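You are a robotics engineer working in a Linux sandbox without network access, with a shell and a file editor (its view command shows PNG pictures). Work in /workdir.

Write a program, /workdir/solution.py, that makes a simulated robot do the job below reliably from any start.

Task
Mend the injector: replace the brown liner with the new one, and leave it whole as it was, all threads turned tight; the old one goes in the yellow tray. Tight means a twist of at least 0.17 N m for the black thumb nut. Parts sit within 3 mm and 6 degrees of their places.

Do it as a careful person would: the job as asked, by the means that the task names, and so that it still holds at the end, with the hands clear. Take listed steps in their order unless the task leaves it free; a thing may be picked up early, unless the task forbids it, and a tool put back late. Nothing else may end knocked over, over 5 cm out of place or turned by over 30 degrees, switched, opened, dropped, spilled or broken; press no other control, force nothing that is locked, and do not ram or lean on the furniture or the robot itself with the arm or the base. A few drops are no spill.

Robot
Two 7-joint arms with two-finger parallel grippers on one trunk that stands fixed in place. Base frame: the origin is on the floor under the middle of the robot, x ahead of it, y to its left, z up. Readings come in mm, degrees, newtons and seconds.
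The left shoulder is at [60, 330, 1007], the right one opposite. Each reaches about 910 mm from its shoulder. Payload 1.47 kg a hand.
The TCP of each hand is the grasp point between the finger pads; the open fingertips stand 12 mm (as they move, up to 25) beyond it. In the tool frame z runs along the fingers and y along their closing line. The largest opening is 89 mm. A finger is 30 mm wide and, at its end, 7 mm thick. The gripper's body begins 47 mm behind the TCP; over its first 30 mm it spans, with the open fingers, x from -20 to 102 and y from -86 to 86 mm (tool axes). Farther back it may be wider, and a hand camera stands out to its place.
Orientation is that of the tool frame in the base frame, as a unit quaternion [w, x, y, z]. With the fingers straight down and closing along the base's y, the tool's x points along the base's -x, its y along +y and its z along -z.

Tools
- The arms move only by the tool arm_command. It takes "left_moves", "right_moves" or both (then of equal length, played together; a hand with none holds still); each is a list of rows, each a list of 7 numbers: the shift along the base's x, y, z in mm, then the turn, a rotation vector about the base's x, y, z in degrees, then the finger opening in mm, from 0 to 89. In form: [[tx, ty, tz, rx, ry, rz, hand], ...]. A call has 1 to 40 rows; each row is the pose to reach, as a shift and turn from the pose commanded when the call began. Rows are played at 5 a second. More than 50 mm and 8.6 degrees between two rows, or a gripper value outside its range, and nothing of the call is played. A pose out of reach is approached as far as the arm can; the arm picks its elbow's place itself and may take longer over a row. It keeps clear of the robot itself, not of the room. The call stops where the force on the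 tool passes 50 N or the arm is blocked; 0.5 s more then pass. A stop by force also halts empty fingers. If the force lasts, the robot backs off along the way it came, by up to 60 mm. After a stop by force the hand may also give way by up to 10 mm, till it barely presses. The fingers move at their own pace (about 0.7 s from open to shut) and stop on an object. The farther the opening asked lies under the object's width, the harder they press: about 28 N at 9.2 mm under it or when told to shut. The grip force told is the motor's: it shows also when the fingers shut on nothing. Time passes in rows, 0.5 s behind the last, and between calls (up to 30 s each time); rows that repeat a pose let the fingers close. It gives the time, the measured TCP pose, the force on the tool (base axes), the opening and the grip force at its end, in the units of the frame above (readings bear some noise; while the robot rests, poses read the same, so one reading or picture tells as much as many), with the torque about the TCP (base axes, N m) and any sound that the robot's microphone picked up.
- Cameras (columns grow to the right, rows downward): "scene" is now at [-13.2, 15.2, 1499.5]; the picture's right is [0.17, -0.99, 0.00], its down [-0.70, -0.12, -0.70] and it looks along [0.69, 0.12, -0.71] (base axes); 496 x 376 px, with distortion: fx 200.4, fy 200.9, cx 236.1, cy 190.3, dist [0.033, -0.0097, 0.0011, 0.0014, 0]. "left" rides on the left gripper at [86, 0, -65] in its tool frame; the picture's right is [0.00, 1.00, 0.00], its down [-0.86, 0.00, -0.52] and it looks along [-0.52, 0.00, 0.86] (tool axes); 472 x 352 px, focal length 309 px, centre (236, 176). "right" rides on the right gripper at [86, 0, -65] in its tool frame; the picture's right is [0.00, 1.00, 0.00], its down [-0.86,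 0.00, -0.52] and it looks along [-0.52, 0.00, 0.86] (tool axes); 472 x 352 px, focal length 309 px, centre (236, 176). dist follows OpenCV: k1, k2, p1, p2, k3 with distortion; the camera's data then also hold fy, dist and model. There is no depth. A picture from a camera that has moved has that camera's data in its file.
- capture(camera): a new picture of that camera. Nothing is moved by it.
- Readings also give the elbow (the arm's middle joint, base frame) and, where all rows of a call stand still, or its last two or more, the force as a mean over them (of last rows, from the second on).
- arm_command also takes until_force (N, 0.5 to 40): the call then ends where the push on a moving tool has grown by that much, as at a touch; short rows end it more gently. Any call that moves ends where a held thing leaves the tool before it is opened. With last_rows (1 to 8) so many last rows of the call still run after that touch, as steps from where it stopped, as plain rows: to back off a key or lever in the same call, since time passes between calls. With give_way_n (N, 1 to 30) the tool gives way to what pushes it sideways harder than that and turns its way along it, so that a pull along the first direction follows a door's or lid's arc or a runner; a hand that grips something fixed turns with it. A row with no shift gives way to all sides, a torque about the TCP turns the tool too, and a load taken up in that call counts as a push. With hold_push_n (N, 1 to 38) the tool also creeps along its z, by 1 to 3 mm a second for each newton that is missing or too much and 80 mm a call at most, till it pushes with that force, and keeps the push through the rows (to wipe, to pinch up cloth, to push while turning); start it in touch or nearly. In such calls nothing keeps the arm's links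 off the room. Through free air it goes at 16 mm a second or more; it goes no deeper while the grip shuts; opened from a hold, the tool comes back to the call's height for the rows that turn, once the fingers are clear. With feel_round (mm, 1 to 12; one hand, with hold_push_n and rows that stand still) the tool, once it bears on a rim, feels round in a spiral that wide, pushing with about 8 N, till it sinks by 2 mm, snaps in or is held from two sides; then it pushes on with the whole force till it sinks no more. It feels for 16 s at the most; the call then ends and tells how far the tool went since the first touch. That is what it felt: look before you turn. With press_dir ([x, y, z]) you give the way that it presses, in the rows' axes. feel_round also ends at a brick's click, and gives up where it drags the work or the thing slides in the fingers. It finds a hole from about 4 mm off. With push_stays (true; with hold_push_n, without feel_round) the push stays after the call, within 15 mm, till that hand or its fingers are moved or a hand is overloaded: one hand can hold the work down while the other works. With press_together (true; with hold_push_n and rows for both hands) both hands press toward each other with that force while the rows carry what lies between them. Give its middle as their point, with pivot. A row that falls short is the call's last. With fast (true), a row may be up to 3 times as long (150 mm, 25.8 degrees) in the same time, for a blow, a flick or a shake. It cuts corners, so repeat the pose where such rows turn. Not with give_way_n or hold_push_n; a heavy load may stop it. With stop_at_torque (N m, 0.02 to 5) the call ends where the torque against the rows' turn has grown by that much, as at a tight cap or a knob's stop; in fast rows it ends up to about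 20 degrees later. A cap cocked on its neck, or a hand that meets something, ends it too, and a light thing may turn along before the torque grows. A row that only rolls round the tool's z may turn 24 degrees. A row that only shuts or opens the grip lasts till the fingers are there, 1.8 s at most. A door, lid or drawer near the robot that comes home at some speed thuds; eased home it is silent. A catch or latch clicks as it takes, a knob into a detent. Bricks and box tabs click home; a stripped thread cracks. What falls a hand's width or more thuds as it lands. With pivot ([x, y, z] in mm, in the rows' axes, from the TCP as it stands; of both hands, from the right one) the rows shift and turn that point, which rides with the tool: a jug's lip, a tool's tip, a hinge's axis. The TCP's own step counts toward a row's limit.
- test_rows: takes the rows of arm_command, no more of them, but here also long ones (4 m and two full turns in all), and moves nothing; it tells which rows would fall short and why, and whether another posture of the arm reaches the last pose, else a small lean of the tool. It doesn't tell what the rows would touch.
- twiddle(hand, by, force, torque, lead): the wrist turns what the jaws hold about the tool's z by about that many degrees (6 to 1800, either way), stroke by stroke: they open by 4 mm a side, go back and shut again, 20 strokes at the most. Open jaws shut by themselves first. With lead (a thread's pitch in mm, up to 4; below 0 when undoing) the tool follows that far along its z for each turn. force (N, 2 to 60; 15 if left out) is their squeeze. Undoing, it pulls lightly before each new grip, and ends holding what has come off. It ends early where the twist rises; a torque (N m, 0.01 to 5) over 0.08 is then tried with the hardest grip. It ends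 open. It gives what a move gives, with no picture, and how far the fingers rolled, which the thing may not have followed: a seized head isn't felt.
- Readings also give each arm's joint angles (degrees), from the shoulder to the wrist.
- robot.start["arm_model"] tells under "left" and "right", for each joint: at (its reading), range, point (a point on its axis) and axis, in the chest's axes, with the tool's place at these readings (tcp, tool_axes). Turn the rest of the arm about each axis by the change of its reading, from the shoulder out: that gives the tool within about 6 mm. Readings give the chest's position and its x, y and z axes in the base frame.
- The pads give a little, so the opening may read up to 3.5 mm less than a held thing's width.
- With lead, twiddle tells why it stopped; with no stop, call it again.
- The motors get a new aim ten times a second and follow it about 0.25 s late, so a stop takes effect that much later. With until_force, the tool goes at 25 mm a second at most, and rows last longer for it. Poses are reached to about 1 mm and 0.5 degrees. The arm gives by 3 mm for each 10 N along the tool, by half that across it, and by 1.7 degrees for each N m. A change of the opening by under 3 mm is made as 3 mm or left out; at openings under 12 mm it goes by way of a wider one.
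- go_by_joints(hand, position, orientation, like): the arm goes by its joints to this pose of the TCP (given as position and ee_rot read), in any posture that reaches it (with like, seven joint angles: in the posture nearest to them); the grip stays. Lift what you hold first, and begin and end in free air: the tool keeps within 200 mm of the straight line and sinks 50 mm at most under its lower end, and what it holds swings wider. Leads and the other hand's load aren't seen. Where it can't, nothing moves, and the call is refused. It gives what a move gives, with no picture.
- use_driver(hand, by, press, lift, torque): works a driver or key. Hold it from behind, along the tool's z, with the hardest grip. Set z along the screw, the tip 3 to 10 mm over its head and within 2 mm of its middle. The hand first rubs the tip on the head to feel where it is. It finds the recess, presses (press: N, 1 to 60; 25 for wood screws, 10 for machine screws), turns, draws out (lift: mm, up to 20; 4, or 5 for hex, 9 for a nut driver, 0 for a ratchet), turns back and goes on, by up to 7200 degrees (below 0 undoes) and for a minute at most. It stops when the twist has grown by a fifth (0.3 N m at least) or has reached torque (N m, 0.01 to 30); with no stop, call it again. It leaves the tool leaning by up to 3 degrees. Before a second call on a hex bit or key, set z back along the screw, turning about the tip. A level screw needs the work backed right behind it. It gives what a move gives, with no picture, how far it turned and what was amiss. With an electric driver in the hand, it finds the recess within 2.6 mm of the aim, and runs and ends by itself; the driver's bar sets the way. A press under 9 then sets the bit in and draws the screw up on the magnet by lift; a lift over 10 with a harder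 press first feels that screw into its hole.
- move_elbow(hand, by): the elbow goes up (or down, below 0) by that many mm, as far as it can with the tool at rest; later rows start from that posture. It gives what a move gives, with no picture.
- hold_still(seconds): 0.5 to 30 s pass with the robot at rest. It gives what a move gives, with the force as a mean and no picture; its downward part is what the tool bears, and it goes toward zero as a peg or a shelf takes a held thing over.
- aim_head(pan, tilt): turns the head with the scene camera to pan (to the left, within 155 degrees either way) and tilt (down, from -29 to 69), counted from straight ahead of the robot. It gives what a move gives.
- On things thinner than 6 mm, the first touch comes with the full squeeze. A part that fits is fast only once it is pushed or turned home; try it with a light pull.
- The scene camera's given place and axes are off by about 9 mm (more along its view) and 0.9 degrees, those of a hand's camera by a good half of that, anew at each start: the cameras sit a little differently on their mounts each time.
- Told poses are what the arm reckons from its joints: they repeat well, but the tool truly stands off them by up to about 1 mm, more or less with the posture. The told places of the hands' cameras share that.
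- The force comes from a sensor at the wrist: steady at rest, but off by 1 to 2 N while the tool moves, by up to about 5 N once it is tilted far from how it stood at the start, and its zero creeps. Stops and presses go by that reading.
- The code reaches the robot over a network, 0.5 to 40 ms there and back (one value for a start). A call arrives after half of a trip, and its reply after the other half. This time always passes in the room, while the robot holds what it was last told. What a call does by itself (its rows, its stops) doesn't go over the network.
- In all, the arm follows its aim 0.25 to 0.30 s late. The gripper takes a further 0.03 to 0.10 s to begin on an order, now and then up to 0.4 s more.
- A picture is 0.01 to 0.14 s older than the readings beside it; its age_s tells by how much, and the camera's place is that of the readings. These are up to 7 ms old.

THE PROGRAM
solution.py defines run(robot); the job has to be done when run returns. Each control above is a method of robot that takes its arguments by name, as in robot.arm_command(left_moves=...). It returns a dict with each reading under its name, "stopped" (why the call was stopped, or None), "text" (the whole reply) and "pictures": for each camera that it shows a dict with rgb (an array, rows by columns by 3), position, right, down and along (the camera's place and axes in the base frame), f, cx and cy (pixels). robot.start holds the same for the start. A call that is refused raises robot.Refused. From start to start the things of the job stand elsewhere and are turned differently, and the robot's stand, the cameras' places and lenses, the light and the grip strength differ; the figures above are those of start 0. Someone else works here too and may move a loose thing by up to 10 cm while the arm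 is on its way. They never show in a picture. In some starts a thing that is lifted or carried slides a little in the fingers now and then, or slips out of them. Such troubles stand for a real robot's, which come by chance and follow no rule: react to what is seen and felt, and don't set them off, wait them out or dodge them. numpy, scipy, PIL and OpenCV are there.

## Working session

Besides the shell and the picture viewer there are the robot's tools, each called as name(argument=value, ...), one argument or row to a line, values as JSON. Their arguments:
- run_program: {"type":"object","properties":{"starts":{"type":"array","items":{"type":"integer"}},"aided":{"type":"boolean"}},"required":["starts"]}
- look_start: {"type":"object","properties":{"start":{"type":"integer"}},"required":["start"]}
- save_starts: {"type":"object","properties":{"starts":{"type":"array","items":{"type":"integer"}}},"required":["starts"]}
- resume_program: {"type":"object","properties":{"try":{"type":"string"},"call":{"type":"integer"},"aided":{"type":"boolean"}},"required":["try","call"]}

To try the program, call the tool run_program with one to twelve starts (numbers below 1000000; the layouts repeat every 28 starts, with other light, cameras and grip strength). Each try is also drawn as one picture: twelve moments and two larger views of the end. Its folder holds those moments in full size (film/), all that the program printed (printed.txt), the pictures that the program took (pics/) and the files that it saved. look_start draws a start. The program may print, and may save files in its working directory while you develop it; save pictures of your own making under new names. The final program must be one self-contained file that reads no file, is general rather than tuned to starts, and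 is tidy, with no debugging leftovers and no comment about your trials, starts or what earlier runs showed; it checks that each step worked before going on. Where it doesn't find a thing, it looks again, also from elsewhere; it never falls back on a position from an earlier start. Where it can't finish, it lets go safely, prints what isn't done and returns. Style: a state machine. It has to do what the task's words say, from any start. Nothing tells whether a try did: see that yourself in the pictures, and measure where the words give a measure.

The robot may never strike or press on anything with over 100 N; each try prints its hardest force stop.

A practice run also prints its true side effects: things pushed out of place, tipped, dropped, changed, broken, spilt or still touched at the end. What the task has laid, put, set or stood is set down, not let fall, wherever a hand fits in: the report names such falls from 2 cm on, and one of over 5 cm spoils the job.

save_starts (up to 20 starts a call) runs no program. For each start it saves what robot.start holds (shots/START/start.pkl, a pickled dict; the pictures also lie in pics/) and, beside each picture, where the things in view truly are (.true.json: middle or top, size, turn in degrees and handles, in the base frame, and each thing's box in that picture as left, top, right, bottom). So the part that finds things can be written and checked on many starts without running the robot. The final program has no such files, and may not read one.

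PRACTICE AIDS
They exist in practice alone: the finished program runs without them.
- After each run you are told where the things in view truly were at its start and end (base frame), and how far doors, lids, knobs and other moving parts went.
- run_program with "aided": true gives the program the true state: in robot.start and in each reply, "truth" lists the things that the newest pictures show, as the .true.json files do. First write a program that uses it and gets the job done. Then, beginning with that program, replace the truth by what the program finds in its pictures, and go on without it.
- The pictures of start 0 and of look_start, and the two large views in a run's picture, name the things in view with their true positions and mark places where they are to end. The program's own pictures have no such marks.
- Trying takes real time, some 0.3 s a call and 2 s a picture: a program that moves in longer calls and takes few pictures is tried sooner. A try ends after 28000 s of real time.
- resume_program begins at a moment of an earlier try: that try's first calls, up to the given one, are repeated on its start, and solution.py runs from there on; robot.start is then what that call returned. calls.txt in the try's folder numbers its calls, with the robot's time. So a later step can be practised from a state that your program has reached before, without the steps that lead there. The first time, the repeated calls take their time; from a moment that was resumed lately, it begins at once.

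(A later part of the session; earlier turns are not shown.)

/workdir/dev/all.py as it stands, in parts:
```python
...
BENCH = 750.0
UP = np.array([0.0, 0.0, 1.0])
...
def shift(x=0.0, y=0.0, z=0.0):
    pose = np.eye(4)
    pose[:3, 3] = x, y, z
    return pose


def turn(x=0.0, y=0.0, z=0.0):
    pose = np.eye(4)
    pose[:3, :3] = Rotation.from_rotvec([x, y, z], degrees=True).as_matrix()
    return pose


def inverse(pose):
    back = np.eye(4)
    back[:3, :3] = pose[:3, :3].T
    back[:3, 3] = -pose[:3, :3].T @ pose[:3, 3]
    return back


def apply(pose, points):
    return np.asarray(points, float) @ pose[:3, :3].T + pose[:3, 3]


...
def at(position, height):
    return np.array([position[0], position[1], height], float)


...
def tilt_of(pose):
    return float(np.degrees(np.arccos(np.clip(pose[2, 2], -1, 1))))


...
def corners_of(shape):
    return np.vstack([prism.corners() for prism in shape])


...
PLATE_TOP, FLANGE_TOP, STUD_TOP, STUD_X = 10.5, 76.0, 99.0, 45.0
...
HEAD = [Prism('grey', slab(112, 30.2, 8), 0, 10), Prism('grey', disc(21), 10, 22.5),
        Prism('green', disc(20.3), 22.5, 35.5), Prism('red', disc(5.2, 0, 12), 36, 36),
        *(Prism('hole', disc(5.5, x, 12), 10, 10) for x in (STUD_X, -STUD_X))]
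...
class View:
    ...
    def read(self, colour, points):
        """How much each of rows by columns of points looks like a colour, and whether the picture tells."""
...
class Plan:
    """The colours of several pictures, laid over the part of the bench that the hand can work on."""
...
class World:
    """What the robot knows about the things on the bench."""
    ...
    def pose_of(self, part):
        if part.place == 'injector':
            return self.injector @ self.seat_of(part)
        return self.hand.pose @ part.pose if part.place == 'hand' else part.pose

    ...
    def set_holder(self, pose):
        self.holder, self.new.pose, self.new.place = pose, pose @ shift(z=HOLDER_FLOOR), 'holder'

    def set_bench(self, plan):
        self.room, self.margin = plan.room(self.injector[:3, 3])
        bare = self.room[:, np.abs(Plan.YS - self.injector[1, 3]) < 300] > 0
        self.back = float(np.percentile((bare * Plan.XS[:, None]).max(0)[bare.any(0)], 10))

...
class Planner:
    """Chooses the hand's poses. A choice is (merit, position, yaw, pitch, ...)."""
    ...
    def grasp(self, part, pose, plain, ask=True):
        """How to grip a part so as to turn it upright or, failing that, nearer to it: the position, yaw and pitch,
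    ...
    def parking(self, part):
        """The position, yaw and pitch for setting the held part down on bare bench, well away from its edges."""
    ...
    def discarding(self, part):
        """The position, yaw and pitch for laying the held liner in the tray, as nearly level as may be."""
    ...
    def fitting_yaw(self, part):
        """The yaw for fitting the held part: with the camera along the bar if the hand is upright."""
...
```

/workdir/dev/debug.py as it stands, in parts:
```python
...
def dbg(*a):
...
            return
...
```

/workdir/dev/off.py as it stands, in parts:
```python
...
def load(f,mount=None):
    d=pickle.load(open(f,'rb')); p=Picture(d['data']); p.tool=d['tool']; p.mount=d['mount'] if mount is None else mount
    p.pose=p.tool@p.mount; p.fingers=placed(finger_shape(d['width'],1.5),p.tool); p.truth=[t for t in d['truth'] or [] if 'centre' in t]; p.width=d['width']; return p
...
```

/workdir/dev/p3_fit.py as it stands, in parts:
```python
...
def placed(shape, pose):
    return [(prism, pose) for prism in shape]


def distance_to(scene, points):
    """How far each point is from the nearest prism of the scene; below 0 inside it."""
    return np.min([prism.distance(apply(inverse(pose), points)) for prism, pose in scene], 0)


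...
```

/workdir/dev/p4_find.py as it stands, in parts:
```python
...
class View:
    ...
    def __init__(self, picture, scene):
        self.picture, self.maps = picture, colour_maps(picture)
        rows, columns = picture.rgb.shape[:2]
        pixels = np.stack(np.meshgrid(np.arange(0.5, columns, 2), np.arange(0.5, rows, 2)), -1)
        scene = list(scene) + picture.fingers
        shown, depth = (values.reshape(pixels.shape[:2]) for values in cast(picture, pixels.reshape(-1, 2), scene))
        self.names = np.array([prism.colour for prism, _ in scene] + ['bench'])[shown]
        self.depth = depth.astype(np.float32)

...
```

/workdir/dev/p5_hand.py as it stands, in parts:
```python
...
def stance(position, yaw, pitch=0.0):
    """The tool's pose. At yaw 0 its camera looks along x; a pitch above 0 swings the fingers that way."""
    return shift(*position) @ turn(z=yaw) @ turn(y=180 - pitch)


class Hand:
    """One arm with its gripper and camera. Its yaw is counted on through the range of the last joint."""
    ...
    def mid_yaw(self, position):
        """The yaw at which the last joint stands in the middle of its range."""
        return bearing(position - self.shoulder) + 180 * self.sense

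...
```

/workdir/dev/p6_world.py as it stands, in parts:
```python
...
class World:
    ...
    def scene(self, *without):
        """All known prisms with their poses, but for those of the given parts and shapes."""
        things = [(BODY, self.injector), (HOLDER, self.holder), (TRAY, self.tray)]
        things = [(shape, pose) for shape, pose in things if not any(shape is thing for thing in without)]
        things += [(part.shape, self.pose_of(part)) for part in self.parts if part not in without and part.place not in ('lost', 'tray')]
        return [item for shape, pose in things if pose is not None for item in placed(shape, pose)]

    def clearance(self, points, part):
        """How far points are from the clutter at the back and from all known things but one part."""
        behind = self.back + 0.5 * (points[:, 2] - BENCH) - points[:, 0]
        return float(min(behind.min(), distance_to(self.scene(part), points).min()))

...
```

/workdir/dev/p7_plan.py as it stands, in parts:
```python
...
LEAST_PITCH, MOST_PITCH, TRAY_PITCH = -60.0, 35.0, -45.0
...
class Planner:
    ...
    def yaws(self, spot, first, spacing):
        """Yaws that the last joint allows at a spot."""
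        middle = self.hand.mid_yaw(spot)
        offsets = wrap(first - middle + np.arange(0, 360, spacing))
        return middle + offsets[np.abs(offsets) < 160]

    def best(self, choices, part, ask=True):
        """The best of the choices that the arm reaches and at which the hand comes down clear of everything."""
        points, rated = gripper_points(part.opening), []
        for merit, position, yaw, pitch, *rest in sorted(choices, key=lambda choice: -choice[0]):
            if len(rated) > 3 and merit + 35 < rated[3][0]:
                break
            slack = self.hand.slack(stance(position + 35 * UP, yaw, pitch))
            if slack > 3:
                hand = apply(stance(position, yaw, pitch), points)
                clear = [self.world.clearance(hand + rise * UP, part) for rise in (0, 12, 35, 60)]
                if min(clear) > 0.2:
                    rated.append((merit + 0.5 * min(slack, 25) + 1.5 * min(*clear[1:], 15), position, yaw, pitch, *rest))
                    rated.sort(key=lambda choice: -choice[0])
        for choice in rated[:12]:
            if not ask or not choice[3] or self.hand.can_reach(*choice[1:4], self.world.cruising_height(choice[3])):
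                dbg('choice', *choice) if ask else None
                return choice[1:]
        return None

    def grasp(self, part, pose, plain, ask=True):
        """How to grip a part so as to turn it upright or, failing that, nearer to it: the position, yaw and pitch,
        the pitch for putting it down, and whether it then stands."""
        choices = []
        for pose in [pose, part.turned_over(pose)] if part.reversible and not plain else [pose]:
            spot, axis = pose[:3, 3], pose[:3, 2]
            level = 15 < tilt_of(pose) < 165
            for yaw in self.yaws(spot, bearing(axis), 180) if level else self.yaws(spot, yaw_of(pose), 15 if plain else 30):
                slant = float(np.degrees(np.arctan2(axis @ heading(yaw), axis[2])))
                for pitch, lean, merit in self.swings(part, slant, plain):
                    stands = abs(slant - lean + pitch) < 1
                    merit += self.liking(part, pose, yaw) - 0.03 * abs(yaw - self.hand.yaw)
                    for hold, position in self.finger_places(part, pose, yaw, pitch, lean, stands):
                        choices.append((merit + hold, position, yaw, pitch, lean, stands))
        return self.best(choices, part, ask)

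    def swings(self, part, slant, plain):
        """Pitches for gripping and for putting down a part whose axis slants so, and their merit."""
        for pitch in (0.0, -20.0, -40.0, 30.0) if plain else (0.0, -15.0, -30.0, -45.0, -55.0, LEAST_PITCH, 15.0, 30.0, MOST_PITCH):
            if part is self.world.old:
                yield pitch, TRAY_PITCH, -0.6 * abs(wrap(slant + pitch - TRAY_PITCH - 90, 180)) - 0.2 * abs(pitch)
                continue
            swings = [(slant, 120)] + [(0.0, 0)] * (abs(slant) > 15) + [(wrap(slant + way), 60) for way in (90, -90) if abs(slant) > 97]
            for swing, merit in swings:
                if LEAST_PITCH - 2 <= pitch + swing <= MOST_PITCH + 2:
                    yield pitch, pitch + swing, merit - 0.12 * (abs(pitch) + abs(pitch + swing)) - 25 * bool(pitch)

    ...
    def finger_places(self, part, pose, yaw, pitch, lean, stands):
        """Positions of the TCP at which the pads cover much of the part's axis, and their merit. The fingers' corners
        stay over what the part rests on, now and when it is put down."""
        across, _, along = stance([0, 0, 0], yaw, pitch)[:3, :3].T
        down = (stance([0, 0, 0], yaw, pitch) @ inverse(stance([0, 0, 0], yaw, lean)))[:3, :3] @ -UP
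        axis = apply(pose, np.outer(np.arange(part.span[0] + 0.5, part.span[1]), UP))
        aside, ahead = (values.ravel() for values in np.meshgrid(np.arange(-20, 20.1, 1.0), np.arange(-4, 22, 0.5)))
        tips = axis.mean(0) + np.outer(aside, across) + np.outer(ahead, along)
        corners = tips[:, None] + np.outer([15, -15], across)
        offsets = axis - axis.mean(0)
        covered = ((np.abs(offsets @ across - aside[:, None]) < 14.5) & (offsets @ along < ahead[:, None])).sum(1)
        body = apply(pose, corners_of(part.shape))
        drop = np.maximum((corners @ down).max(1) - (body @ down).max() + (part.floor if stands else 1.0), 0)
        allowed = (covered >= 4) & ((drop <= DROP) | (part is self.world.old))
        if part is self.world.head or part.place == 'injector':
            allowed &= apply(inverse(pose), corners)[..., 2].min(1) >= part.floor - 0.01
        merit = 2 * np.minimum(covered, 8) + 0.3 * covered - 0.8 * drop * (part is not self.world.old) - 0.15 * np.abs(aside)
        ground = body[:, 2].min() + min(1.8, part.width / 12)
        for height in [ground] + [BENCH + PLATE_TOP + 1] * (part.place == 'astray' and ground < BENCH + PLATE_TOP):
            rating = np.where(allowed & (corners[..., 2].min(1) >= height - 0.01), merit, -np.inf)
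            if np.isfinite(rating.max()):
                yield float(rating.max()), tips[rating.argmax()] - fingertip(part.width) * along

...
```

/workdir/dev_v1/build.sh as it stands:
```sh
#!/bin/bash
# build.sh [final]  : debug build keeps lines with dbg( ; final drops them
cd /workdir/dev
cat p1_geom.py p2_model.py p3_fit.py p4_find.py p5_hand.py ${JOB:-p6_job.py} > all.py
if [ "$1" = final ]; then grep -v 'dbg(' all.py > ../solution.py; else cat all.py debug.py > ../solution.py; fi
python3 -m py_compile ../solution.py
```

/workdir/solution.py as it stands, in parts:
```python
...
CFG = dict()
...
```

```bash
                dbg('off after', stroke + 1)
                nut.thread = 'off'
                self.hold(nut, shift(z=4) @ world.pose_of(nut), 0.0, True)
                self.lift(14)
                return self.decide
            self.wind_back(nut, 1, height)
        raise Trouble(f"{nut.name} doesn't come off")

    def screw(self):
        """Runs a nut down till it is snug."""
        nut = self.part
        height = self.reach_nut(nut, -1)
        for stroke in range(12):
            if not self.stroke(nut, -STROKE, rise=-0.8, stop_at_torque=SNUG):
                dbg('snug after', stroke + 1)
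                self.hand.open_to(nut.opening)
                nut.thread = 'snug'
                self.confirm(nut)
                return self.decide
            self.wind_back(nut, -1, height)
        raise Trouble(f"{nut.name} doesn't run down")

    def tighten(self):
        """Turns a snug nut on in small steps till the twist at the resting wrist is well over what is asked."""
        hand, nut = self.hand, self.part
        self.reach_nut(nut, -1)
        nut.thread = 'on'
        hand.play([[0] * 6] * 3)
        zero = hand.twist
        self.stroke(nut, 0)
        for turned in np.arange(5, STROKE, 5):
            hand.roll(-5)
            dbg('twist', turned, hand.twist - zero)
            if hand.twist - zero > TIGHT + (0.1 if turned < 120 else 0.05):
                hand.open_to(nut.opening)
                nut.thread = 'tight'
                self.confirm(nut)
                return self.decide
        raise Trouble(f"{nut.name} doesn't get tight")

    # ---- carrying parts

    def hold(self, part, pose, lean, square):
        """Notes how a part sits in the shut fingers."""
        self.hand.check_grip(part.width)
        part.pose, part.place, part.lean, part.square = inverse(self.hand.pose) @ pose, 'hand', lean, square
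        gripped = apply(part.pose, np.mean(part.span) * UP)
        part.pose = shift(y=-gripped[1]) @ part.pose
        dbg('held', gripped, self.hand.width, lean, square)

    def take(self):
        """Looks at a part, grips it and lifts it free."""
        hand, world, part = self.hand, self.world, self.part
        hand.open_to(part.opening)
        spot, plain = world.pose_of(part)[:3, 3], part.place != 'astray'
        if part.place == 'injector':
            self.travel(spot, hand.easy_yaw(spot, yaw_of(world.injector), 180))
            world.sight_injector(hand.look())
        elif plain:
            pose, share = world.sight_part(part, self.look_round(spot, HOVER, 2), part.pose, [8, 8, 0, 0, 0, 10 * (part is world.head)])
            if share < 0.6:
                raise Trouble(f"{part.name} isn't where it was")
            part.pose = pose
        pose = world.pose_of(part)
        grasp = self.planner.grasp(part, pose, plain)
        if not grasp:
            raise Trouble(f'the hand has no way to grip {part.name}')
        position, yaw, pitch, lean, stands = grasp
        self.travel(position, yaw, pitch)
        self.reach_down(position)
        hand.grip(part.width)
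        if part.reversible and (stance(position, yaw, lean) @ inverse(stance(position, yaw, pitch)) @ pose)[2, 2] < 0:
            pose = part.turned_over(pose)
        top = HOLDER_TOP if part.place == 'holder' else part.rim if pose[2, 3] > BENCH + 14 else 0.0
        self.hold(part, pose, lean, stands and (part is world.new or plain and not pitch))
        self.lift(max(8.0, BENCH + top + 6 - pose[2, 3]))
        return self.decide

    def park(self):
        """Sets the held part down on the bench."""
        hand, world, part = self.hand, self.world, self.part
        position, yaw, pitch = self.planner.parking(part)
        self.travel(position, yaw, pitch)
        short = self.sink(position - 5 * UP, 20, 1.5)
        dbg('short', short)
        if not 0 < short < 18:
            world.room[np.linalg.norm(Plan.GRID - at(position, 0), axis=2) < 50] = 0
            raise Trouble(f"{part.name} didn't come to rest on the bench")
        if not part.square:
            hand.slide(UP)
        self.let_go(part, 'bench' if part.square and short < 8 else 'lost')
        part.pose = shift(*at(part.pose[:3, 3], BENCH)) @ turn(z=yaw_of(part.pose))
        self.rise()
        return self.decide

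    def discard(self):
        """Lays the old liner in the tray, and looks whether it lies there."""
        hand, world, part = self.hand, self.world, self.part
        for _ in range(2):
            choice = self.planner.discarding(part)
            if not choice:
                raise Trouble('the hand has no way to the tray')
            self.travel(*choice)
            world.sight_tray(hand.look())
        short = self.sink(choice[0] - 8 * UP, 24, 1.5)
        dbg('short', short)
        if short > 20:
            raise Trouble(f'{part.name} met something over the tray')
        hand.slide(2.5 * UP)
        self.let_go(part, 'tray')
        hand.move_to(hand.position + 25 * UP, 4.0, 5.0)
        self.rise()
        hand.open_to(80)
        picture = hand.look()
        world.sight_tray(picture)
        floor = apply(world.tray, np.stack(np.meshgrid(np.arange(-58, 59), np.arange(-48, 49), TRAY_FLOOR + 3), -1)[:, :, 0])
        area = Plan([picture]).presence(part.colour, floor).sum()
        dbg('brown', area)
        if area < 0.4 * part.width * LINER_LENGTH:
            raise Trouble(f"{part.name} isn't seen in the tray")
        return self.decide

    def fit(self):
        """Puts the held part in its place on the injector."""
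        hand, world, part = self.hand, self.world, self.part
        for attempt in range(4):
            self.line_up(part, 12, attempt == 0)
            picture = hand.look()
            world.sight_injector(picture)
            self.sight_held(part, picture)
            self.line_up(part, 6)
            seat = world.injector @ world.seat_of(part)
            depth = BENCH + part.rim - seat[2, 3]
            self.sink(hand.position + (seat[2, 3] - 4 - world.pose_of(part)[2, 3]) * UP, 40)
            dbg('gap', world.pose_of(part)[2, 3] - seat[2, 3], hand.reading('ft_force'))
            if attempt and world.pose_of(part)[2, 3] - seat[2, 3] > depth - 3:
                self.feel_in()
            gap = world.pose_of(part)[2, 3] - seat[2, 3]
            if gap < min(depth / 2, DROP + 5):
                self.let_go(part, 'injector')
                hand.move_to(hand.position + 12 * UP, 4.0, 5.0)
                self.confirm(part)
                return self.decide
            self.lift(BENCH + part.rim + 6 - world.pose_of(part)[2, 3])
        part.square = False
        raise Trouble(f"{part.name} doesn't go into its place")

    def sight_held(self, part, picture):
        """Corrects from a picture how a part sits in the fingers, where it may have slid."""
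        hand, world = self.hand, self.world
        pose = world.pose_of(part)
        frame = shift(*apply(pose, np.mean(part.span) * UP)) @ turn(z=hand.yaw)
        pose, share = world.sight_part(part, [picture], pose, [0.7, 0.5, 3, 0, 0, 3 * (part is world.head)], (8, 5, 3, 2), frame)
        if share > 0.6:
            part.pose = inverse(hand.pose) @ pose

    def line_up(self, part, gap, from_afar=False):
        """Holds a part with this gap over its place on the injector."""
        hand, world = self.hand, self.world
        yaw = self.planner.fitting_yaw(part) if from_afar or not part.lean else hand.yaw
        position = apply(world.injector, at(part.seat[:3, 3], part.rim + gap)) - (stance([0, 0, 0], yaw, part.lean) @ part.pose)[:3, 3]
        if from_afar:
            self.travel(position, yaw, part.lean)
        hand.go(position, yaw, part.lean, within=1.5 if gap > 6 else 0.4)

    def feel_in(self):
        """Feels round for the hole with the part resting on its rim."""
        self.hand.play([[0] * 6] * 5, hold_push_n=5.0, feel_round=4.0, press_dir=[0.0, 0.0, -1.0])
        dbg('felt', self.hand.reply['stopped'])

    # ---- ending

    def finish(self):
        """Slides the injector back if it was pulled nearer, looks it over once more and takes the hand away."""
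        world = self.world
        if length(self.pulled) > 15:
            self.slide_injector(-self.pulled)
        pictures = self.look_round(world.injector[:3, 3], HOVER, 2)
        world.sight_injector(*pictures)
        for self.part in (world.head, *world.nuts):
            if not world.is_seated(self.part, pictures):
                raise Trouble(f"{self.part.name} isn't seen in its place")
        self.part = None
        self.travel(np.array(SURVEY[0][0], float), 90)
        return self.report

    def give_up(self):
        """Sets down what the hand holds and takes the hand away."""
        self.part = self.world.first('hand')
        if self.hand.holding and self.part:
            self.park()
        self.hand.open_to(max(self.hand.opening, min(self.hand.width + 10, 89)))
        if self.world.room is not None:
            self.travel(np.array(SURVEY[0][0], float), 90)
        return self.report

    def report(self):
        world = self.world
        undone = [f'{part.name} is not in its place' for part in world.parts if part.place != ('tray' if part is world.old else 'injector')]
        undone += [f'{nut.name} has not been tightened' for nut in world.nuts if nut.thread != 'tight']
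        print('Not done: ' + '; '.join(undone) + '.' if undone else 'The injector is mended.')


def run(robot):
    job = Job(robot)
    job.run(job.prepare)
E
python3 - <<'E'
s=open('/workdir/dev/p5_hand.py').read()
s=s.replace('''def stance(''','''class Hopeless(Trouble):
    """The job can't be finished."""


def stance(''')
open('/workdir/dev/p5_hand.py','w').write(s)
E
git init -q /workdir/dev 2>/dev/null; rm -f p6_job.py
cat > build.sh <<'E'
#!/bin/bash
# build.sh [final]  : debug build keeps lines with dbg( ; final drops them.  CFG='dict(...)' sets debug options; EXTRA=file appended
cd /workdir/dev
cat p1_geom.py p2_model.py p3_fit.py p4_find.py p5_hand.py p6_world.py p7_plan.py p8_job.py > all.py
if [ "$1" = final ]; then grep -v 'dbg(' all.py > ../solution.py; else (cat all.py; echo; echo "CFG = ${CFG:-dict()}"; cat debug.py ${EXTRA}) > ../solution.py; fi
python3 -m py_compile ../solution.py
E
cat > debug.py <<'E'


# ======== development logging, checkpoints and made-up drops
import pickle as _pickle, time as _time, builtins as _builtins, glob as _glob
np.set_printoptions(precision=1, suppress=True, linewidth=250)
_LOG = []
_LAST = {}
_LOGF = open('log.txt', 'w')
_look = Hand.look
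def _logged_look(self):
    p = _look(self)
    job = _LAST.get('job'); w = job.world
    _LOG.append(1)
    known = dict(injector=w.injector, tray=w.tray, holder=w.holder, parts=[(q.place, q.pose, q.thread) for q in w.parts], part=w.parts.index(job.part) if job.part else None)
    _pickle.dump(dict(data=_LAST['pic'], tool=p.tool, width=self.width, mount=self.mount, truth=_LAST.get('truth'), clock=self.reply['clock'], tag=_LAST.get('tag'), state=_LAST.get('state'), known=known), open('v%03d.pkl' % (len(_LOG) - 1), 'wb'))
    return p
Hand.look = _logged_look
class _Spy:
    def __init__(s, robot):
        s.r = robot; s.start = robot.start; s.Refused = robot.Refused; s.f = open('trace.txt', 'w'); s.n = 0
    def __getattr__(s, name):
        def call(**kw):
            if name == 'arm_command' and _LAST.get('drop'): kw = _LAST['drop'](s, kw)
            s.n += 1
            r = getattr(s.r, name)(**kw)
            if name == 'capture':
                _LAST['pic'] = r['pictures'][kw['camera']]; _LAST['truth'] = r.get('truth')
                s.f.write('%d capture %s v%03d\n' % (s.n, kw['camera'], len(_LOG)))
            elif 'clock' in r and 'left_position' in r:
                rows = kw.get('left_moves')
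                arg = ('%dx%s' % (len(rows), np.round(rows[-1], 1)) if rows else '') + ''.join(' %s=%s' % (k, v) for k, v in kw.items() if not k.endswith('_moves') and k not in ('like', 'orientation'))
                ex = ' | '.join(l for l in r['text'].split('\n') if not l.startswith(('clock', 'left_', 'right_', 'chest', 'head pan', 'left joints', 'right joints')))
                s.f.write('%d %.1f %s %s -> %s w%.1f g%.0f F%s T%s J%s %s\n' % (s.n, r['clock'], name[:3], arg, r['left_position'], r['left_width'], r['left_grasp_force'], r['left_ft_force'], r['left_ft_torque'], [round(j) for j in r['left_joint angles']], ex[:260]))
                _LAST['clock'] = r['clock']
            _LAST['n'] = s.n
            s.f.flush()
            return r
        return call
def _state_of(job):
    h, w = job.hand, job.world
    return dict(hand={k: v for k, v in vars(h).items() if k not in ('robot', 'reply')}, reply={k: v for k, v in h.reply.items() if k not in ('pictures', 'truth')},
                world={k: v for k, v in vars(w).items() if k in ('injector', 'holder', 'tray', 'room', 'margin', 'back')},
                parts=[{k: v for k, v in vars(p).items() if k in ('place', 'pose', 'thread', 'lean', 'square')} for p in w.parts],
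                job=dict(focus=job.focus, pulled=job.pulled, troubles=job.troubles), n=_LAST.get('n', 0))
def _restore(robot, d):
    job = Job.__new__(Job); h = Hand.__new__(Hand); vars(h).update(d['hand']); h.robot = robot; h.reply = d['reply']
    job.robot, job.hand, job.world, job.part = robot, h, World(h), None
    job.planner = Planner(h, job.world); vars(job.world).update(d['world']); vars(job).update(d['job'])
    for p, q in zip(job.world.parts, d['parts']): vars(p).update(q)
    return job
def dbg(*a):
    if a[0] == '==':
        job = a[-1]; a = a[:-1]; _LAST['job'] = job; _LAST['state'] = a[1]
        if a[1] == 'decide':
            _pickle.dump(_state_of(job), open('ck%04d.pkl' % _LAST.get('n', 0), 'wb'))
            return
        _plan_drop(job, a[1])
    _builtins.print('[%d %.0fs v%d]' % (_LAST.get('n', 0), _LAST.get('clock', 0), len(_LOG) - 1), *[round(float(x), 2) if isinstance(x, (float, np.floating)) else x for x in a], file=_LOGF, flush=True)
def print(*a):
    dbg('!!', *a); _builtins.print('[%d]' % _LAST.get('n', 0), *a)
_RNG = None
def _plan_drop(job, state):
    """Opens the fingers for a moment somewhere in a carry, to practise what follows a slip."""
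    _LAST['drop'] = None
    wanted = _LAST.setdefault('wanted', None)
    if wanted is None:
        wanted = _LAST['wanted'] = list(CFG.get('drops', []))
        if CFG.get('random'):
            options = CFG.get('options', [(k, 'park') for k in range(4)] + [(4, 'discard')] + [(k, 'fit') for k in (0, 1, 2, 3, 5)])
            wanted += [options[i] for i in _RNG.choice(len(options), CFG['random'], replace=False)]
    key = (job.world.parts.index(job.part), state) if job.part else None
    if key not in wanted: return
    wanted.remove(key)
    left = [int(_RNG.integers(*CFG.get('rows', (1, 22))))]
    def hook(spy, kw):
        rows = kw['left_moves']
        if not job.hand.holding: return kw
        if len(rows) < left[0]:
            left[0] -= len(rows); return kw
        _LAST['drop'] = None
        k = max(left[0] - 1, 0)
        rows = rows[:k] + [r[:6] + [job.part.width + 6] for r in (rows[k:] + rows[-1:] * 3)[:3]]
        dbg('DROP', job.part.name, k)
        spy.n += 1
        spy.r.arm_command(left_moves=rows)
        return dict(left_moves=[[0.0] * 6 + [job.hand.opening]] * 3)
    _LAST['drop'] = hook
def run(robot):
    global _RNG
    t = _time.time(); spy = _Spy(robot)
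    _RNG = np.random.default_rng([CFG.get('salt', 0), int(abs(sum(robot.start.get('left_position', [0])) * 10))])
    try:
        if CFG.get('resume'):
            d = _pickle.load(open(CFG['resume'], 'rb')); job = _restore(spy, d); spy.n = _LAST['n'] = d['n']
            job.run(job.decide)
        else:
            job = Job(spy); job.run(job.prepare)
    finally: _builtins.print('real time %.0f s' % (_time.time() - t))
E
cat > x_drop.py <<'E'


# data run: every part is dropped once on its way and only photographed
_NAMES = ['black thumb nut', 'black thumb nut', 'injector head', 'graphite seal ring', 'brown liner', 'new liner']
_GONE = []
def _search(self):
    hand, world = self.hand, self.world
    self.part = part = world.first('lost')
    if not part: raise Hopeless('not a drop')
    k = world.parts.index(part)
    hand.open_to(80)
    self.travel(at(hand.position, LOOKOUT), hand.yaw)
    _LAST['tag'] = ('high', k); seen = {}
    way = self.look_round
    truths = []
    look = hand.look
    def look2():
        p = look(); truths.extend(t for t in _LAST['truth'] or [] if t['name'] == _NAMES[k] and 'centre' in t); return p
    hand.look = look2
    self.look_round(self.focus, LOOKOUT)
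    del hand.look
    if k < 2:
        other = world.parts[1 - k]
        avoid = [world.pose_of(other)[:3, 3]] if other.pose is not None or other.place == 'injector' else []
        truths = [t for t in truths if all(apart(t['centre'], a) > 14 for a in avoid)]
    if truths:
        t = truths[-1]; spot = np.array(t['centre'])
        local = apply(inverse(world.injector), spot)
        print('LANDED', part.name, 'from', self.focus.round(), 'at', spot, 'local', local.round(), 'tilt', t['tilt'], 'yaw', t['yaw'], 'went', round(apart(spot, self.focus)))
        if spot[2] > 740:
            _LAST['tag'] = ('close', k)
            self.look_round(spot, max(HOVER + 10 * (spot[2] > 830), spot[2] + 70))
            _LAST['tag'] = ('oblique', k)
            for off in (-135, -45, 45, 135):
                yaw = hand.mid_yaw(spot) + off
                p = at(spot - 75 * heading(yaw), max(HOVER + 10, spot[2] + 70)); p[0] = min(p[0], world.back - 65)
                self.travel(p, yaw); hand.look()
        part.pose = shift(*spot)
        if spot[2] > 815 and k < 5: raise Hopeless('on top')
    else:
        print('LANDED', part.name, 'from', self.focus.round(), 'unseen')
    _LAST['tag'] = None
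    part.place = 'tray'
    if k == 5: raise Hopeless('end')
    return self.decide
_search.__name__ = 'search'
Job.search = _search
E
sed -i "s/for f in('p1_geom','p2_model','p3_fit','p4_find','p5_hand')/for f in('p1_geom','p2_model','p3_fit','p4_find','p5_hand','p6_world','p7_plan','p8_job')/" off.py
./build.sh && echo ok
```

```text
ok
```

```bash
cd /workdir
cat > dev/t_plan.py <<'E'
exec(open('/workdir/dev/off.py').read())
class R: pass
def setup(run='014_start7',s=7):
    r=R(); r.start=pickle.load(open(f'/workdir/shots/{s}/start.pkl','rb')); r.test_rows=lambda **k: {'text':'ok'}
    h=Hand(r,'left'); w=World(h); m=load(f'/workdir/runs/{run}/v011.pkl').mount
    ps=[load(f'/workdir/runs/{run}/v{k:03d}.pkl',m) for k in range(11)]
    T={t['name']:t for p in ps for t in p.truth}
    P=lambda n: shift(*T[n]['centre'][:2],750)@turn(z=T[n]['yaw'])
    w.injector=P('injector body'); w.tray=P('yellow tray'); w.set_holder(P('liner holder')); w.set_bench(Plan(ps))
    return h,w,Planner(h,w)
if __name__=='__main__':
  _d=dbg; dbg=lambda *a:None
  h,w,pl=setup()
  def show(part,pose,plain):
    t=time.time(); g=pl.grasp(part,pose,plain)
    if not g: print(part.name,'NONE',round(time.time()-t,1)); return
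    pos,yaw,pitch,lean,stands=g; inh=inverse(stance(pos,yaw,pitch))@pose
    print(part.name,part.place,'tilt',round(tilt_of(pose)),'yaw-mid',round(yaw-h.mid_yaw(pos)),'pitch',pitch,'lean',round(lean),stands,'foot in tool',inh[:3,3].round(1),'t',round(time.time()-t,1),end=' ')
    old=part.place,part.pose; part.place,part.pose,part.lean='hand',inh,lean
    t=time.time()
    try: c=pl.discarding(part) if part is w.old else (0,pl.fitting_yaw(part),0) if part is w.new and stands else pl.parking(part)
    except Trouble as e: c=str(e)
    print('->',c,round(time.time()-t,1))
    part.place,part.pose=old
    return c
  for part in w.parts:
    c=show(part,w.pose_of(part),True)
    if part not in(w.new,w.old): part.place,part.pose='bench',shift(*at(c[0],750))@turn(z=c[1])
    elif part is w.old: part.place='tray'
  for part,tilts in((w.head,(90,101,180,8)),(w.nuts[0],(90,180,49)),(w.ring,(90,)),(w.new,(90,)),(w.old,(90,))):
    keep=part.place,part.pose
    for tilt in tilts:
      for b in (0,90,200):
        pose=turn(z=b)@turn(y=tilt)@turn(z=90); c=apply(pose,corners_of(part.shape))
        pose=shift(*(np.array([520,330,750])-at(c.mean(0),c[:,2].min())))@pose
        part.place,part.pose='astray',pose; show(part,pose,False)
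    part.place,part.pose=keep
E
python3 dev/t_plan.py
```

```text
Traceback (most recent call last):
  File "/workdir/dev/t_plan.py", line 13, in <module>
    h,w,pl=setup()
           ~~~~~^^
  File "/workdir/dev/t_plan.py", line 9, in setup
    w.injector=P('injector body'); w.tray=P('yellow tray'); w.set_holder(P('liner holder')); w.set_bench(Plan(ps))
                                                                                             ~~~~~~~~~~~^^^^^^^^^^
  File "<string>", line 66, in set_bench
  File "<string>", line 112, in room
ValueError: attempt to get argmax of an empty sequence
```

```bash
cd /workdir; sed -i "s/self.names = np.array(\[prism.colour for prism, _ in scene\] + \['bench'\])/self.names = np.array([prism.colour for prism, _ in scene] + ['unknown'])/" dev/p4_find.py; python3 dev/t_plan.py
```

```text
the first thumb nut injector tilt 0 yaw-mid -158 pitch 0.0 lean 0 True foot in tool [-0.   0.  31.2] t 0.2 -> (array([650. , 160. , 781.2]), np.float64(186.4238418015426), 0.0) 0.8
the second thumb nut injector tilt 0 yaw-mid -160 pitch 0.0 lean 0 True foot in tool [ 0.   0.  31.2] t 0.2 -> (array([540. , -30. , 781.2]), np.float64(98.12437201217818), 0.0) 0.8
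the head injector tilt 0 yaw-mid -9 pitch 0.0 lean 0 True foot in tool [ 0.   0.  36.7] t 0.1 -> (array([710. , 160. , 786.7]), np.float64(97.84109077939226), 0.0) 3.2
the seal ring injector tilt 0 yaw-mid -9 pitch 0.0 lean 0 True foot in tool [ 0.   0.  26.7] t 0.2 -> (array([660. ,  -0. , 776.7]), np.float64(151.1851734084628), 0.0) 1.6
the brown liner injector tilt 0 yaw-mid -129 pitch 30.0 lean -45 False foot in tool [44.5  0.  80.5] t 0.1 -> (array([ 620.18, -145.55,  783.52]), np.float64(123.94935492160738), -45.0) 0.1
the new liner holder tilt 0 yaw-mid -150 pitch 0.0 lean 0 True foot in tool [ 0.   0.  87.7] t 0.1 -> (0, 145.0, 0) 0.0Traceback (most recent call last):
  File "/workdir/dev/t_plan.py", line 36, in <module>
    part.place,part.pose='astray',pose; show(part,pose,False)
                                        ~~~~^^^^^^^^^^^^^^^^^
  File "/workdir/dev/t_plan.py", line 15, in show
    t=time.time(); g=pl.grasp(part,pose,plain)
                     ~~~~~~~~^^^^^^^^^^^^^^^^^
  File "<string>", line 52, in grasp
  File "<string>", line 94, in finger_places
TypeError: can't multiply sequence by non-int of type 'numpy.bool'
```

```bash
cd /workdir; python3 - <<'E'
s=open('/workdir/dev/p7_plan.py').read()
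s=s.replace("""        for height in [ground] + [BENCH + PLATE_TOP + 1] * (part.place == 'astray' and ground < BENCH + PLATE_TOP):""","""        for height in (ground, BENCH + PLATE_TOP + 1) if part.place == 'astray' and ground < BENCH + PLATE_TOP else (ground,):""")
s=s.replace("np.abs(offsets) < 160","np.abs(offsets) < 150")
open('/workdir/dev/p7_plan.py','w').write(s)
E
python3 dev/t_plan.py | tail -n +7 | sed 's/np.float64//; s/array//'
```

```text
the head astray tilt 90 yaw-mid 0 pitch 0.0 lean 0 False foot in tool [-27.5   0.   24.2] t 0.1 -> (([711.5 , 125.46, 789.3 ]), (28.13919148744938), 0.0) 3.0
the head astray tilt 90 yaw-mid -93 pitch -60.0 lean 30 True foot in tool [10.2  0.  42.2] t 0.1 -> (([488.95, -75.21, 791.66]), (25.21982876429979), 29.999999999999986) 3.8
the head astray tilt 90 yaw-mid 21 pitch -60.0 lean 30 True foot in tool [10.2 -0.  42.2] t 0.0 -> (([488.95, -75.21, 791.66]), (25.21982876429979), 29.999999999999986) 3.8
the head astray tilt 101 yaw-mid 0 pitch 0.0 lean -11 False foot in tool [-27.1   0.   19.9] t 0.1 -> (([485.57, -52.16, 789.81]), (26.025681999764117), -11.0) 4.0
the head astray tilt 101 yaw-mid 89 pitch 0.0 lean -11 False foot in tool [-25.1   0.   13.4] t 0.1 -> (([716.41, 167.81, 783.05]), (31.371017144272457), -11.0) 2.9
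the head astray tilt 101 yaw-mid 20 pitch 0.0 lean 11 False foot in tool [27.1  0.  19.9] t 0.1 -> (([487.58, 214.29, 789.81]), (119.40373849511576), 11.0) 3.9
the head astray tilt 180 yaw-mid 90 pitch 35.0 lean -55 False foot in tool [-5.9  0.  -2.2] t 0.2 -> (([527.43, 230.24, 809.56]), (54.048566963505976), -55.0) 3.3
the head astray tilt 180 yaw-mid -120 pitch 35.0 lean -55 False foot in tool [-5.9 -0.  -2.2] t 0.3 -> (([558.95, 321.05, 791.64]), (315.0), -55.0) 4.7
the head astray tilt 180 yaw-mid 110 pitch 35.0 lean -55 False foot in tool [-5.9 -0.  -2.2] t 0.2 -> (([527.43, 230.24, 809.56]), (54.048566963505976), -55.0) 3.2
the head astray tilt 8 yaw-mid 90 pitch 0.0 lean 0 True foot in tool [ 0.  -3.1 37. ] t 0.1 -> (([709.36, 159.91, 789.08]), (97.84109077939226), -1.4792012725201846e-15) 2.2
the head astray tilt 8 yaw-mid 0 pitch 0.0 lean 0 True foot in tool [ 0.   3.1 37. ] t 0.1 -> (([710.64, 160.09, 789.08]), (97.84109077939226), 2.774125420678049e-15) 2.3
the head astray tilt 8 yaw-mid -70 pitch 0.0 lean 0 True foot in tool [-0.  -3.1 37. ] t 0.1 -> (([709.36, 159.91, 789.08]), (97.84109077939226), -3.145705678237926e-15) 2.3
the first thumb nut astray tilt 90 yaw-mid 0 pitch 0.0 lean 0 False foot in tool [-13.    0.   24.2] t 0.1 -> (([629.44, 174.72, 786.4 ]), (276.8178599529608), 0.0) 2.1
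the first thumb nut astray tilt 90 yaw-mid -93 pitch -60.0 lean 30 True foot in tool [ 2.5  0.  35. ] t 0.1 -> (([570.66, -82.14, 781.52]), (52.42608244119694), 29.999999999999986) 2.2
the first thumb nut astray tilt 90 yaw-mid 21 pitch -60.0 lean 30 True foot in tool [ 2.5 -0.  35. ] t 0.0 -> (([570.66, -82.14, 781.52]), (52.42608244119694), 29.999999999999986) 2.2
the first thumb nut astray tilt 180 yaw-mid -122 pitch -60.0 lean 30 False foot in tool [ 1.3 -0.  17.2] t 0.1 -> (([485.92, -15.22, 778.89]), (74.98942116088517), 30.0) 3.8
the first thumb nut astray tilt 180 yaw-mid -122 pitch -60.0 lean 30 False foot in tool [ 1.3 -0.  17.2] t 0.1 -> (([485.92, -15.22, 778.89]), (74.98942116088517), 30.0) 3.8
the first thumb nut astray tilt 180 yaw-mid -131 pitch -60.0 lean 30 False foot in tool [ 1.3  0.  17.2] t 0.1 -> (([485.92, -15.22, 778.89]), (74.98942116088517), 30.0) 3.7
the first thumb nut astray tilt 49 yaw-mid 0 pitch 0.0 lean -49 True foot in tool [-15.8   0.   31.7] t 0.1 -> (([576.82, -56.75, 782.75]), (166.14738056954496), -49.00000000000001) 2.2
the first thumb nut astray tilt 49 yaw-mid 89 pitch 0.0 lean -49 True foot in tool [-17.8   0.   29.2] t 0.1 -> (([579.93, -57.52, 782.62]), (166.14738056954496), -49.00000000000001) 2.2
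the first thumb nut astray tilt 49 yaw-mid 21 pitch -45.0 lean 4 True foot in tool [-4.1  0.  31.7] t 0.1 -> (([636.06, 168.3 , 781.31]), (164.31785995296084), 4.0) 2.1
the seal ring astray tilt 90 yaw-mid 0 pitch -60.0 lean 30 True foot in tool [-12.1   0.   18.1] t 0.1 -> (([573.3 , -70.09, 778.89]), (31.147380569544964), 30.00000000000003) 1.6
the seal ring astray tilt 90 yaw-mid -92 pitch -60.0 lean 30 True foot in tool [-7.8  0.  25.6] t 0.1 -> (([573.3 , -70.09, 778.89]), (31.147380569544964), 29.999999999999986) 1.6
the seal ring astray tilt 90 yaw-mid 21 pitch -60.0 lean 30 True foot in tool [-7.8  0.  25.6] t 0.1 -> (([573.3 , -70.09, 778.89]), (31.147380569544964), 29.999999999999986) 1.6
the new liner astray tilt 90 yaw-mid 0 pitch -60.0 lean 30 True foot in tool [-16.5   0.   16.9] t 0.1 -> the hand has no way to fit the new liner 0.2
the new liner astray tilt 90 yaw-mid -96 pitch -60.0 lean 30 True foot in tool [22.5  0.  84.5] t 0.1 -> (0, (25.0), 0) 0.2
the new liner astray tilt 90 yaw-mid 22 pitch -60.0 lean 30 True foot in tool [22.5 -0.  84.5] t 0.1 -> (0, (25.0), 0) 0.2
the brown liner astray tilt 90 yaw-mid 0 pitch -45.0 lean -45 False foot in tool [-58.    0.  -21.8] t 0.1 -> (([ 649.17, -182.99,  783.77]), (138.94935492160738), -45.0) 0.1
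the brown liner astray tilt 90 yaw-mid -94 pitch -45.0 lean -45 False foot in tool [34.   0.  70.2] t 0.1 -> (([ 621.72, -159.08,  783.77]), (138.94935492160738), -45.0) 0.1
the brown liner astray tilt 90 yaw-mid 22 pitch -45.0 lean -45 False foot in tool [34.  -0.  70.2] t 0.1 -> (([ 621.72, -159.08,  783.77]), (138.94935492160738), -45.0) 0.1
```

```bash
cd /workdir; python3 - <<'E'
s=open('/workdir/dev/p7_plan.py').read()
s=s.replace('''    def best(self, choices, part, ask=True):
        """The best of the choices that the arm reaches and at which the hand comes down clear of everything."""''','''    def best(self, choices, part, also=()):
        """The best of the choices that the arm reaches and at which the hand comes down clear of everything."""''')
s=s.replace("clear = [self.world.clearance(hand + rise * UP, part) for rise","clear = [self.world.clearance(hand + rise * UP, part, also) for rise")
s=s.replace("if not ask or not choice[3] or self.hand","if not choice[3] or self.hand").replace("dbg('choice', *choice) if ask else None","dbg('choice', *choice)")
s=s.replace("def grasp(self, part, pose, plain, ask=True):","def grasp(self, part, pose, plain):")
s=s.replace("return self.best(choices, part, ask)","return self.best(choices, part, placed(HEAD[:1], pose) if part is self.world.head and not plain else ())")
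s=s.replace("stands = abs(slant - lean + pitch) < 1\n","stands = abs(slant - lean + pitch) < 15\n")
s=s.replace('''                if LEAST_PITCH - 2 <= pitch + swing <= MOST_PITCH + 2:
                    yield pitch, pitch + swing, merit - 0.12 * (abs(pitch) + abs(pitch + swing)) - 25 * bool(pitch)''','''                lean = round(float(np.clip(pitch + swing, LEAST_PITCH, MOST_PITCH)), 1)
                missing = abs(pitch + swing - lean)
                if missing < (1 if part is self.world.new else 12):
                    yield pitch, lean, merit - 2 * missing - 0.12 * (abs(pitch) + abs(lean)) - 25 * bool(pitch)''')
s=s.replace("if abs(slant) > 97]","if abs(slant) > 106]")
open('/workdir/dev/p7_plan.py','w').write(s)
s=open('/workdir/dev/p6_world.py').read()
s=s.replace("def clearance(self, points, part):","def clearance(self, points, part, also=()):").replace("distance_to(self.scene(part), points).min()))","distance_to([*self.scene(part), *also], points).min()))")
open('/workdir/dev/p6_world.py','w').write(s)
E
python3 dev/t_plan.py | grep head | sed 's/np.float64//; s/array//' | cut -c1-170; CFG="dict(drops=[(0,'park'),(1,'park'),(2,'park'),(3,'park'),(4,'discard'),(5,'fit')], rows=(1,18))" EXTRA=x_drop.py dev/build.sh
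```

```text
the head injector tilt 0 yaw-mid -9 pitch 0.0 lean 0 True foot in tool [ 0.   0.  36.7] t 0.1 -> (([710. , 160. , 786.7]), (97.84109077939226), 0.0) 2.5
the head astray tilt 90 yaw-mid 0 pitch 0.0 lean 0 False foot in tool [-27.5   0.   24.2] t 0.1 -> (([711.5 , 125.46, 789.3 ]), (28.13919148744938), 0.0) 2.7
the head astray tilt 90 yaw-mid -93 pitch -55.0 lean 35 True foot in tool [ 4.9  0.  47.1] t 0.1 -> (([479.18, -79.81, 791.42]), (25.21982876429979), 35.0) 3.5
the head astray tilt 90 yaw-mid 21 pitch -60.0 lean 30 True foot in tool [ 2.2 -0.  48.2] t 0.0 -> (([479.97, -79.44, 792.85]), (25.21982876429979), 30.0) 3.5
the head astray tilt 101 yaw-mid 0 pitch 15.0 lean 15 False foot in tool [-27.4   0.   25.3] t 0.1 -> (([706.75, 161.92, 784.04]), (31.371017144272457), 15.0) 2.7
the head astray tilt 101 yaw-mid -93 pitch -60.0 lean 35 True foot in tool [12.8  0.  43.2] t 0.1 -> (([485.36, -76.89, 794.27]), (25.21982876429979), 35.0) 3.5
the head astray tilt 101 yaw-mid 21 pitch -60.0 lean 35 True foot in tool [12.8  0.  43.2] t 0.1 -> (([485.36, -76.89, 794.27]), (25.21982876429979), 35.0) 3.6
the head astray tilt 180 yaw-mid 90 pitch 35.0 lean -55 False foot in tool [-5.9  0.  -2.2] t 0.3 -> (([527.43, 230.24, 809.56]), (54.048566963505976), -55.0) 3.2
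the head astray tilt 180 yaw-mid 0 pitch -45.0 lean 35 False foot in tool [9.9 0.  1.3] t 0.5 -> (([528.71, 225.35, 813.63]), (211.54856696350598), 35.0) 2.5
the head astray tilt 180 yaw-mid 110 pitch 35.0 lean -55 False foot in tool [-5.9 -0.  -2.2] t 0.3 -> (([527.43, 230.24, 809.56]), (54.048566963505976), -55.0) 3.1
the head astray tilt 8 yaw-mid 90 pitch 0.0 lean 0 True foot in tool [ 0.  -3.1 37. ] t 0.1 -> (([709.36, 159.91, 789.08]), (97.84109077939226), -0.0) 2.2
the head astray tilt 8 yaw-mid 0 pitch 0.0 lean 0 True foot in tool [ 0.   3.1 37. ] t 0.2 -> (([710.64, 160.09, 789.08]), (97.84109077939226), 0.0) 2.3
the head astray tilt 8 yaw-mid -70 pitch 0.0 lean 0 True foot in tool [-0.  -3.1 37. ] t 0.1 -> (([709.36, 159.91, 789.08]), (97.84109077939226), -0.0) 2.3
```

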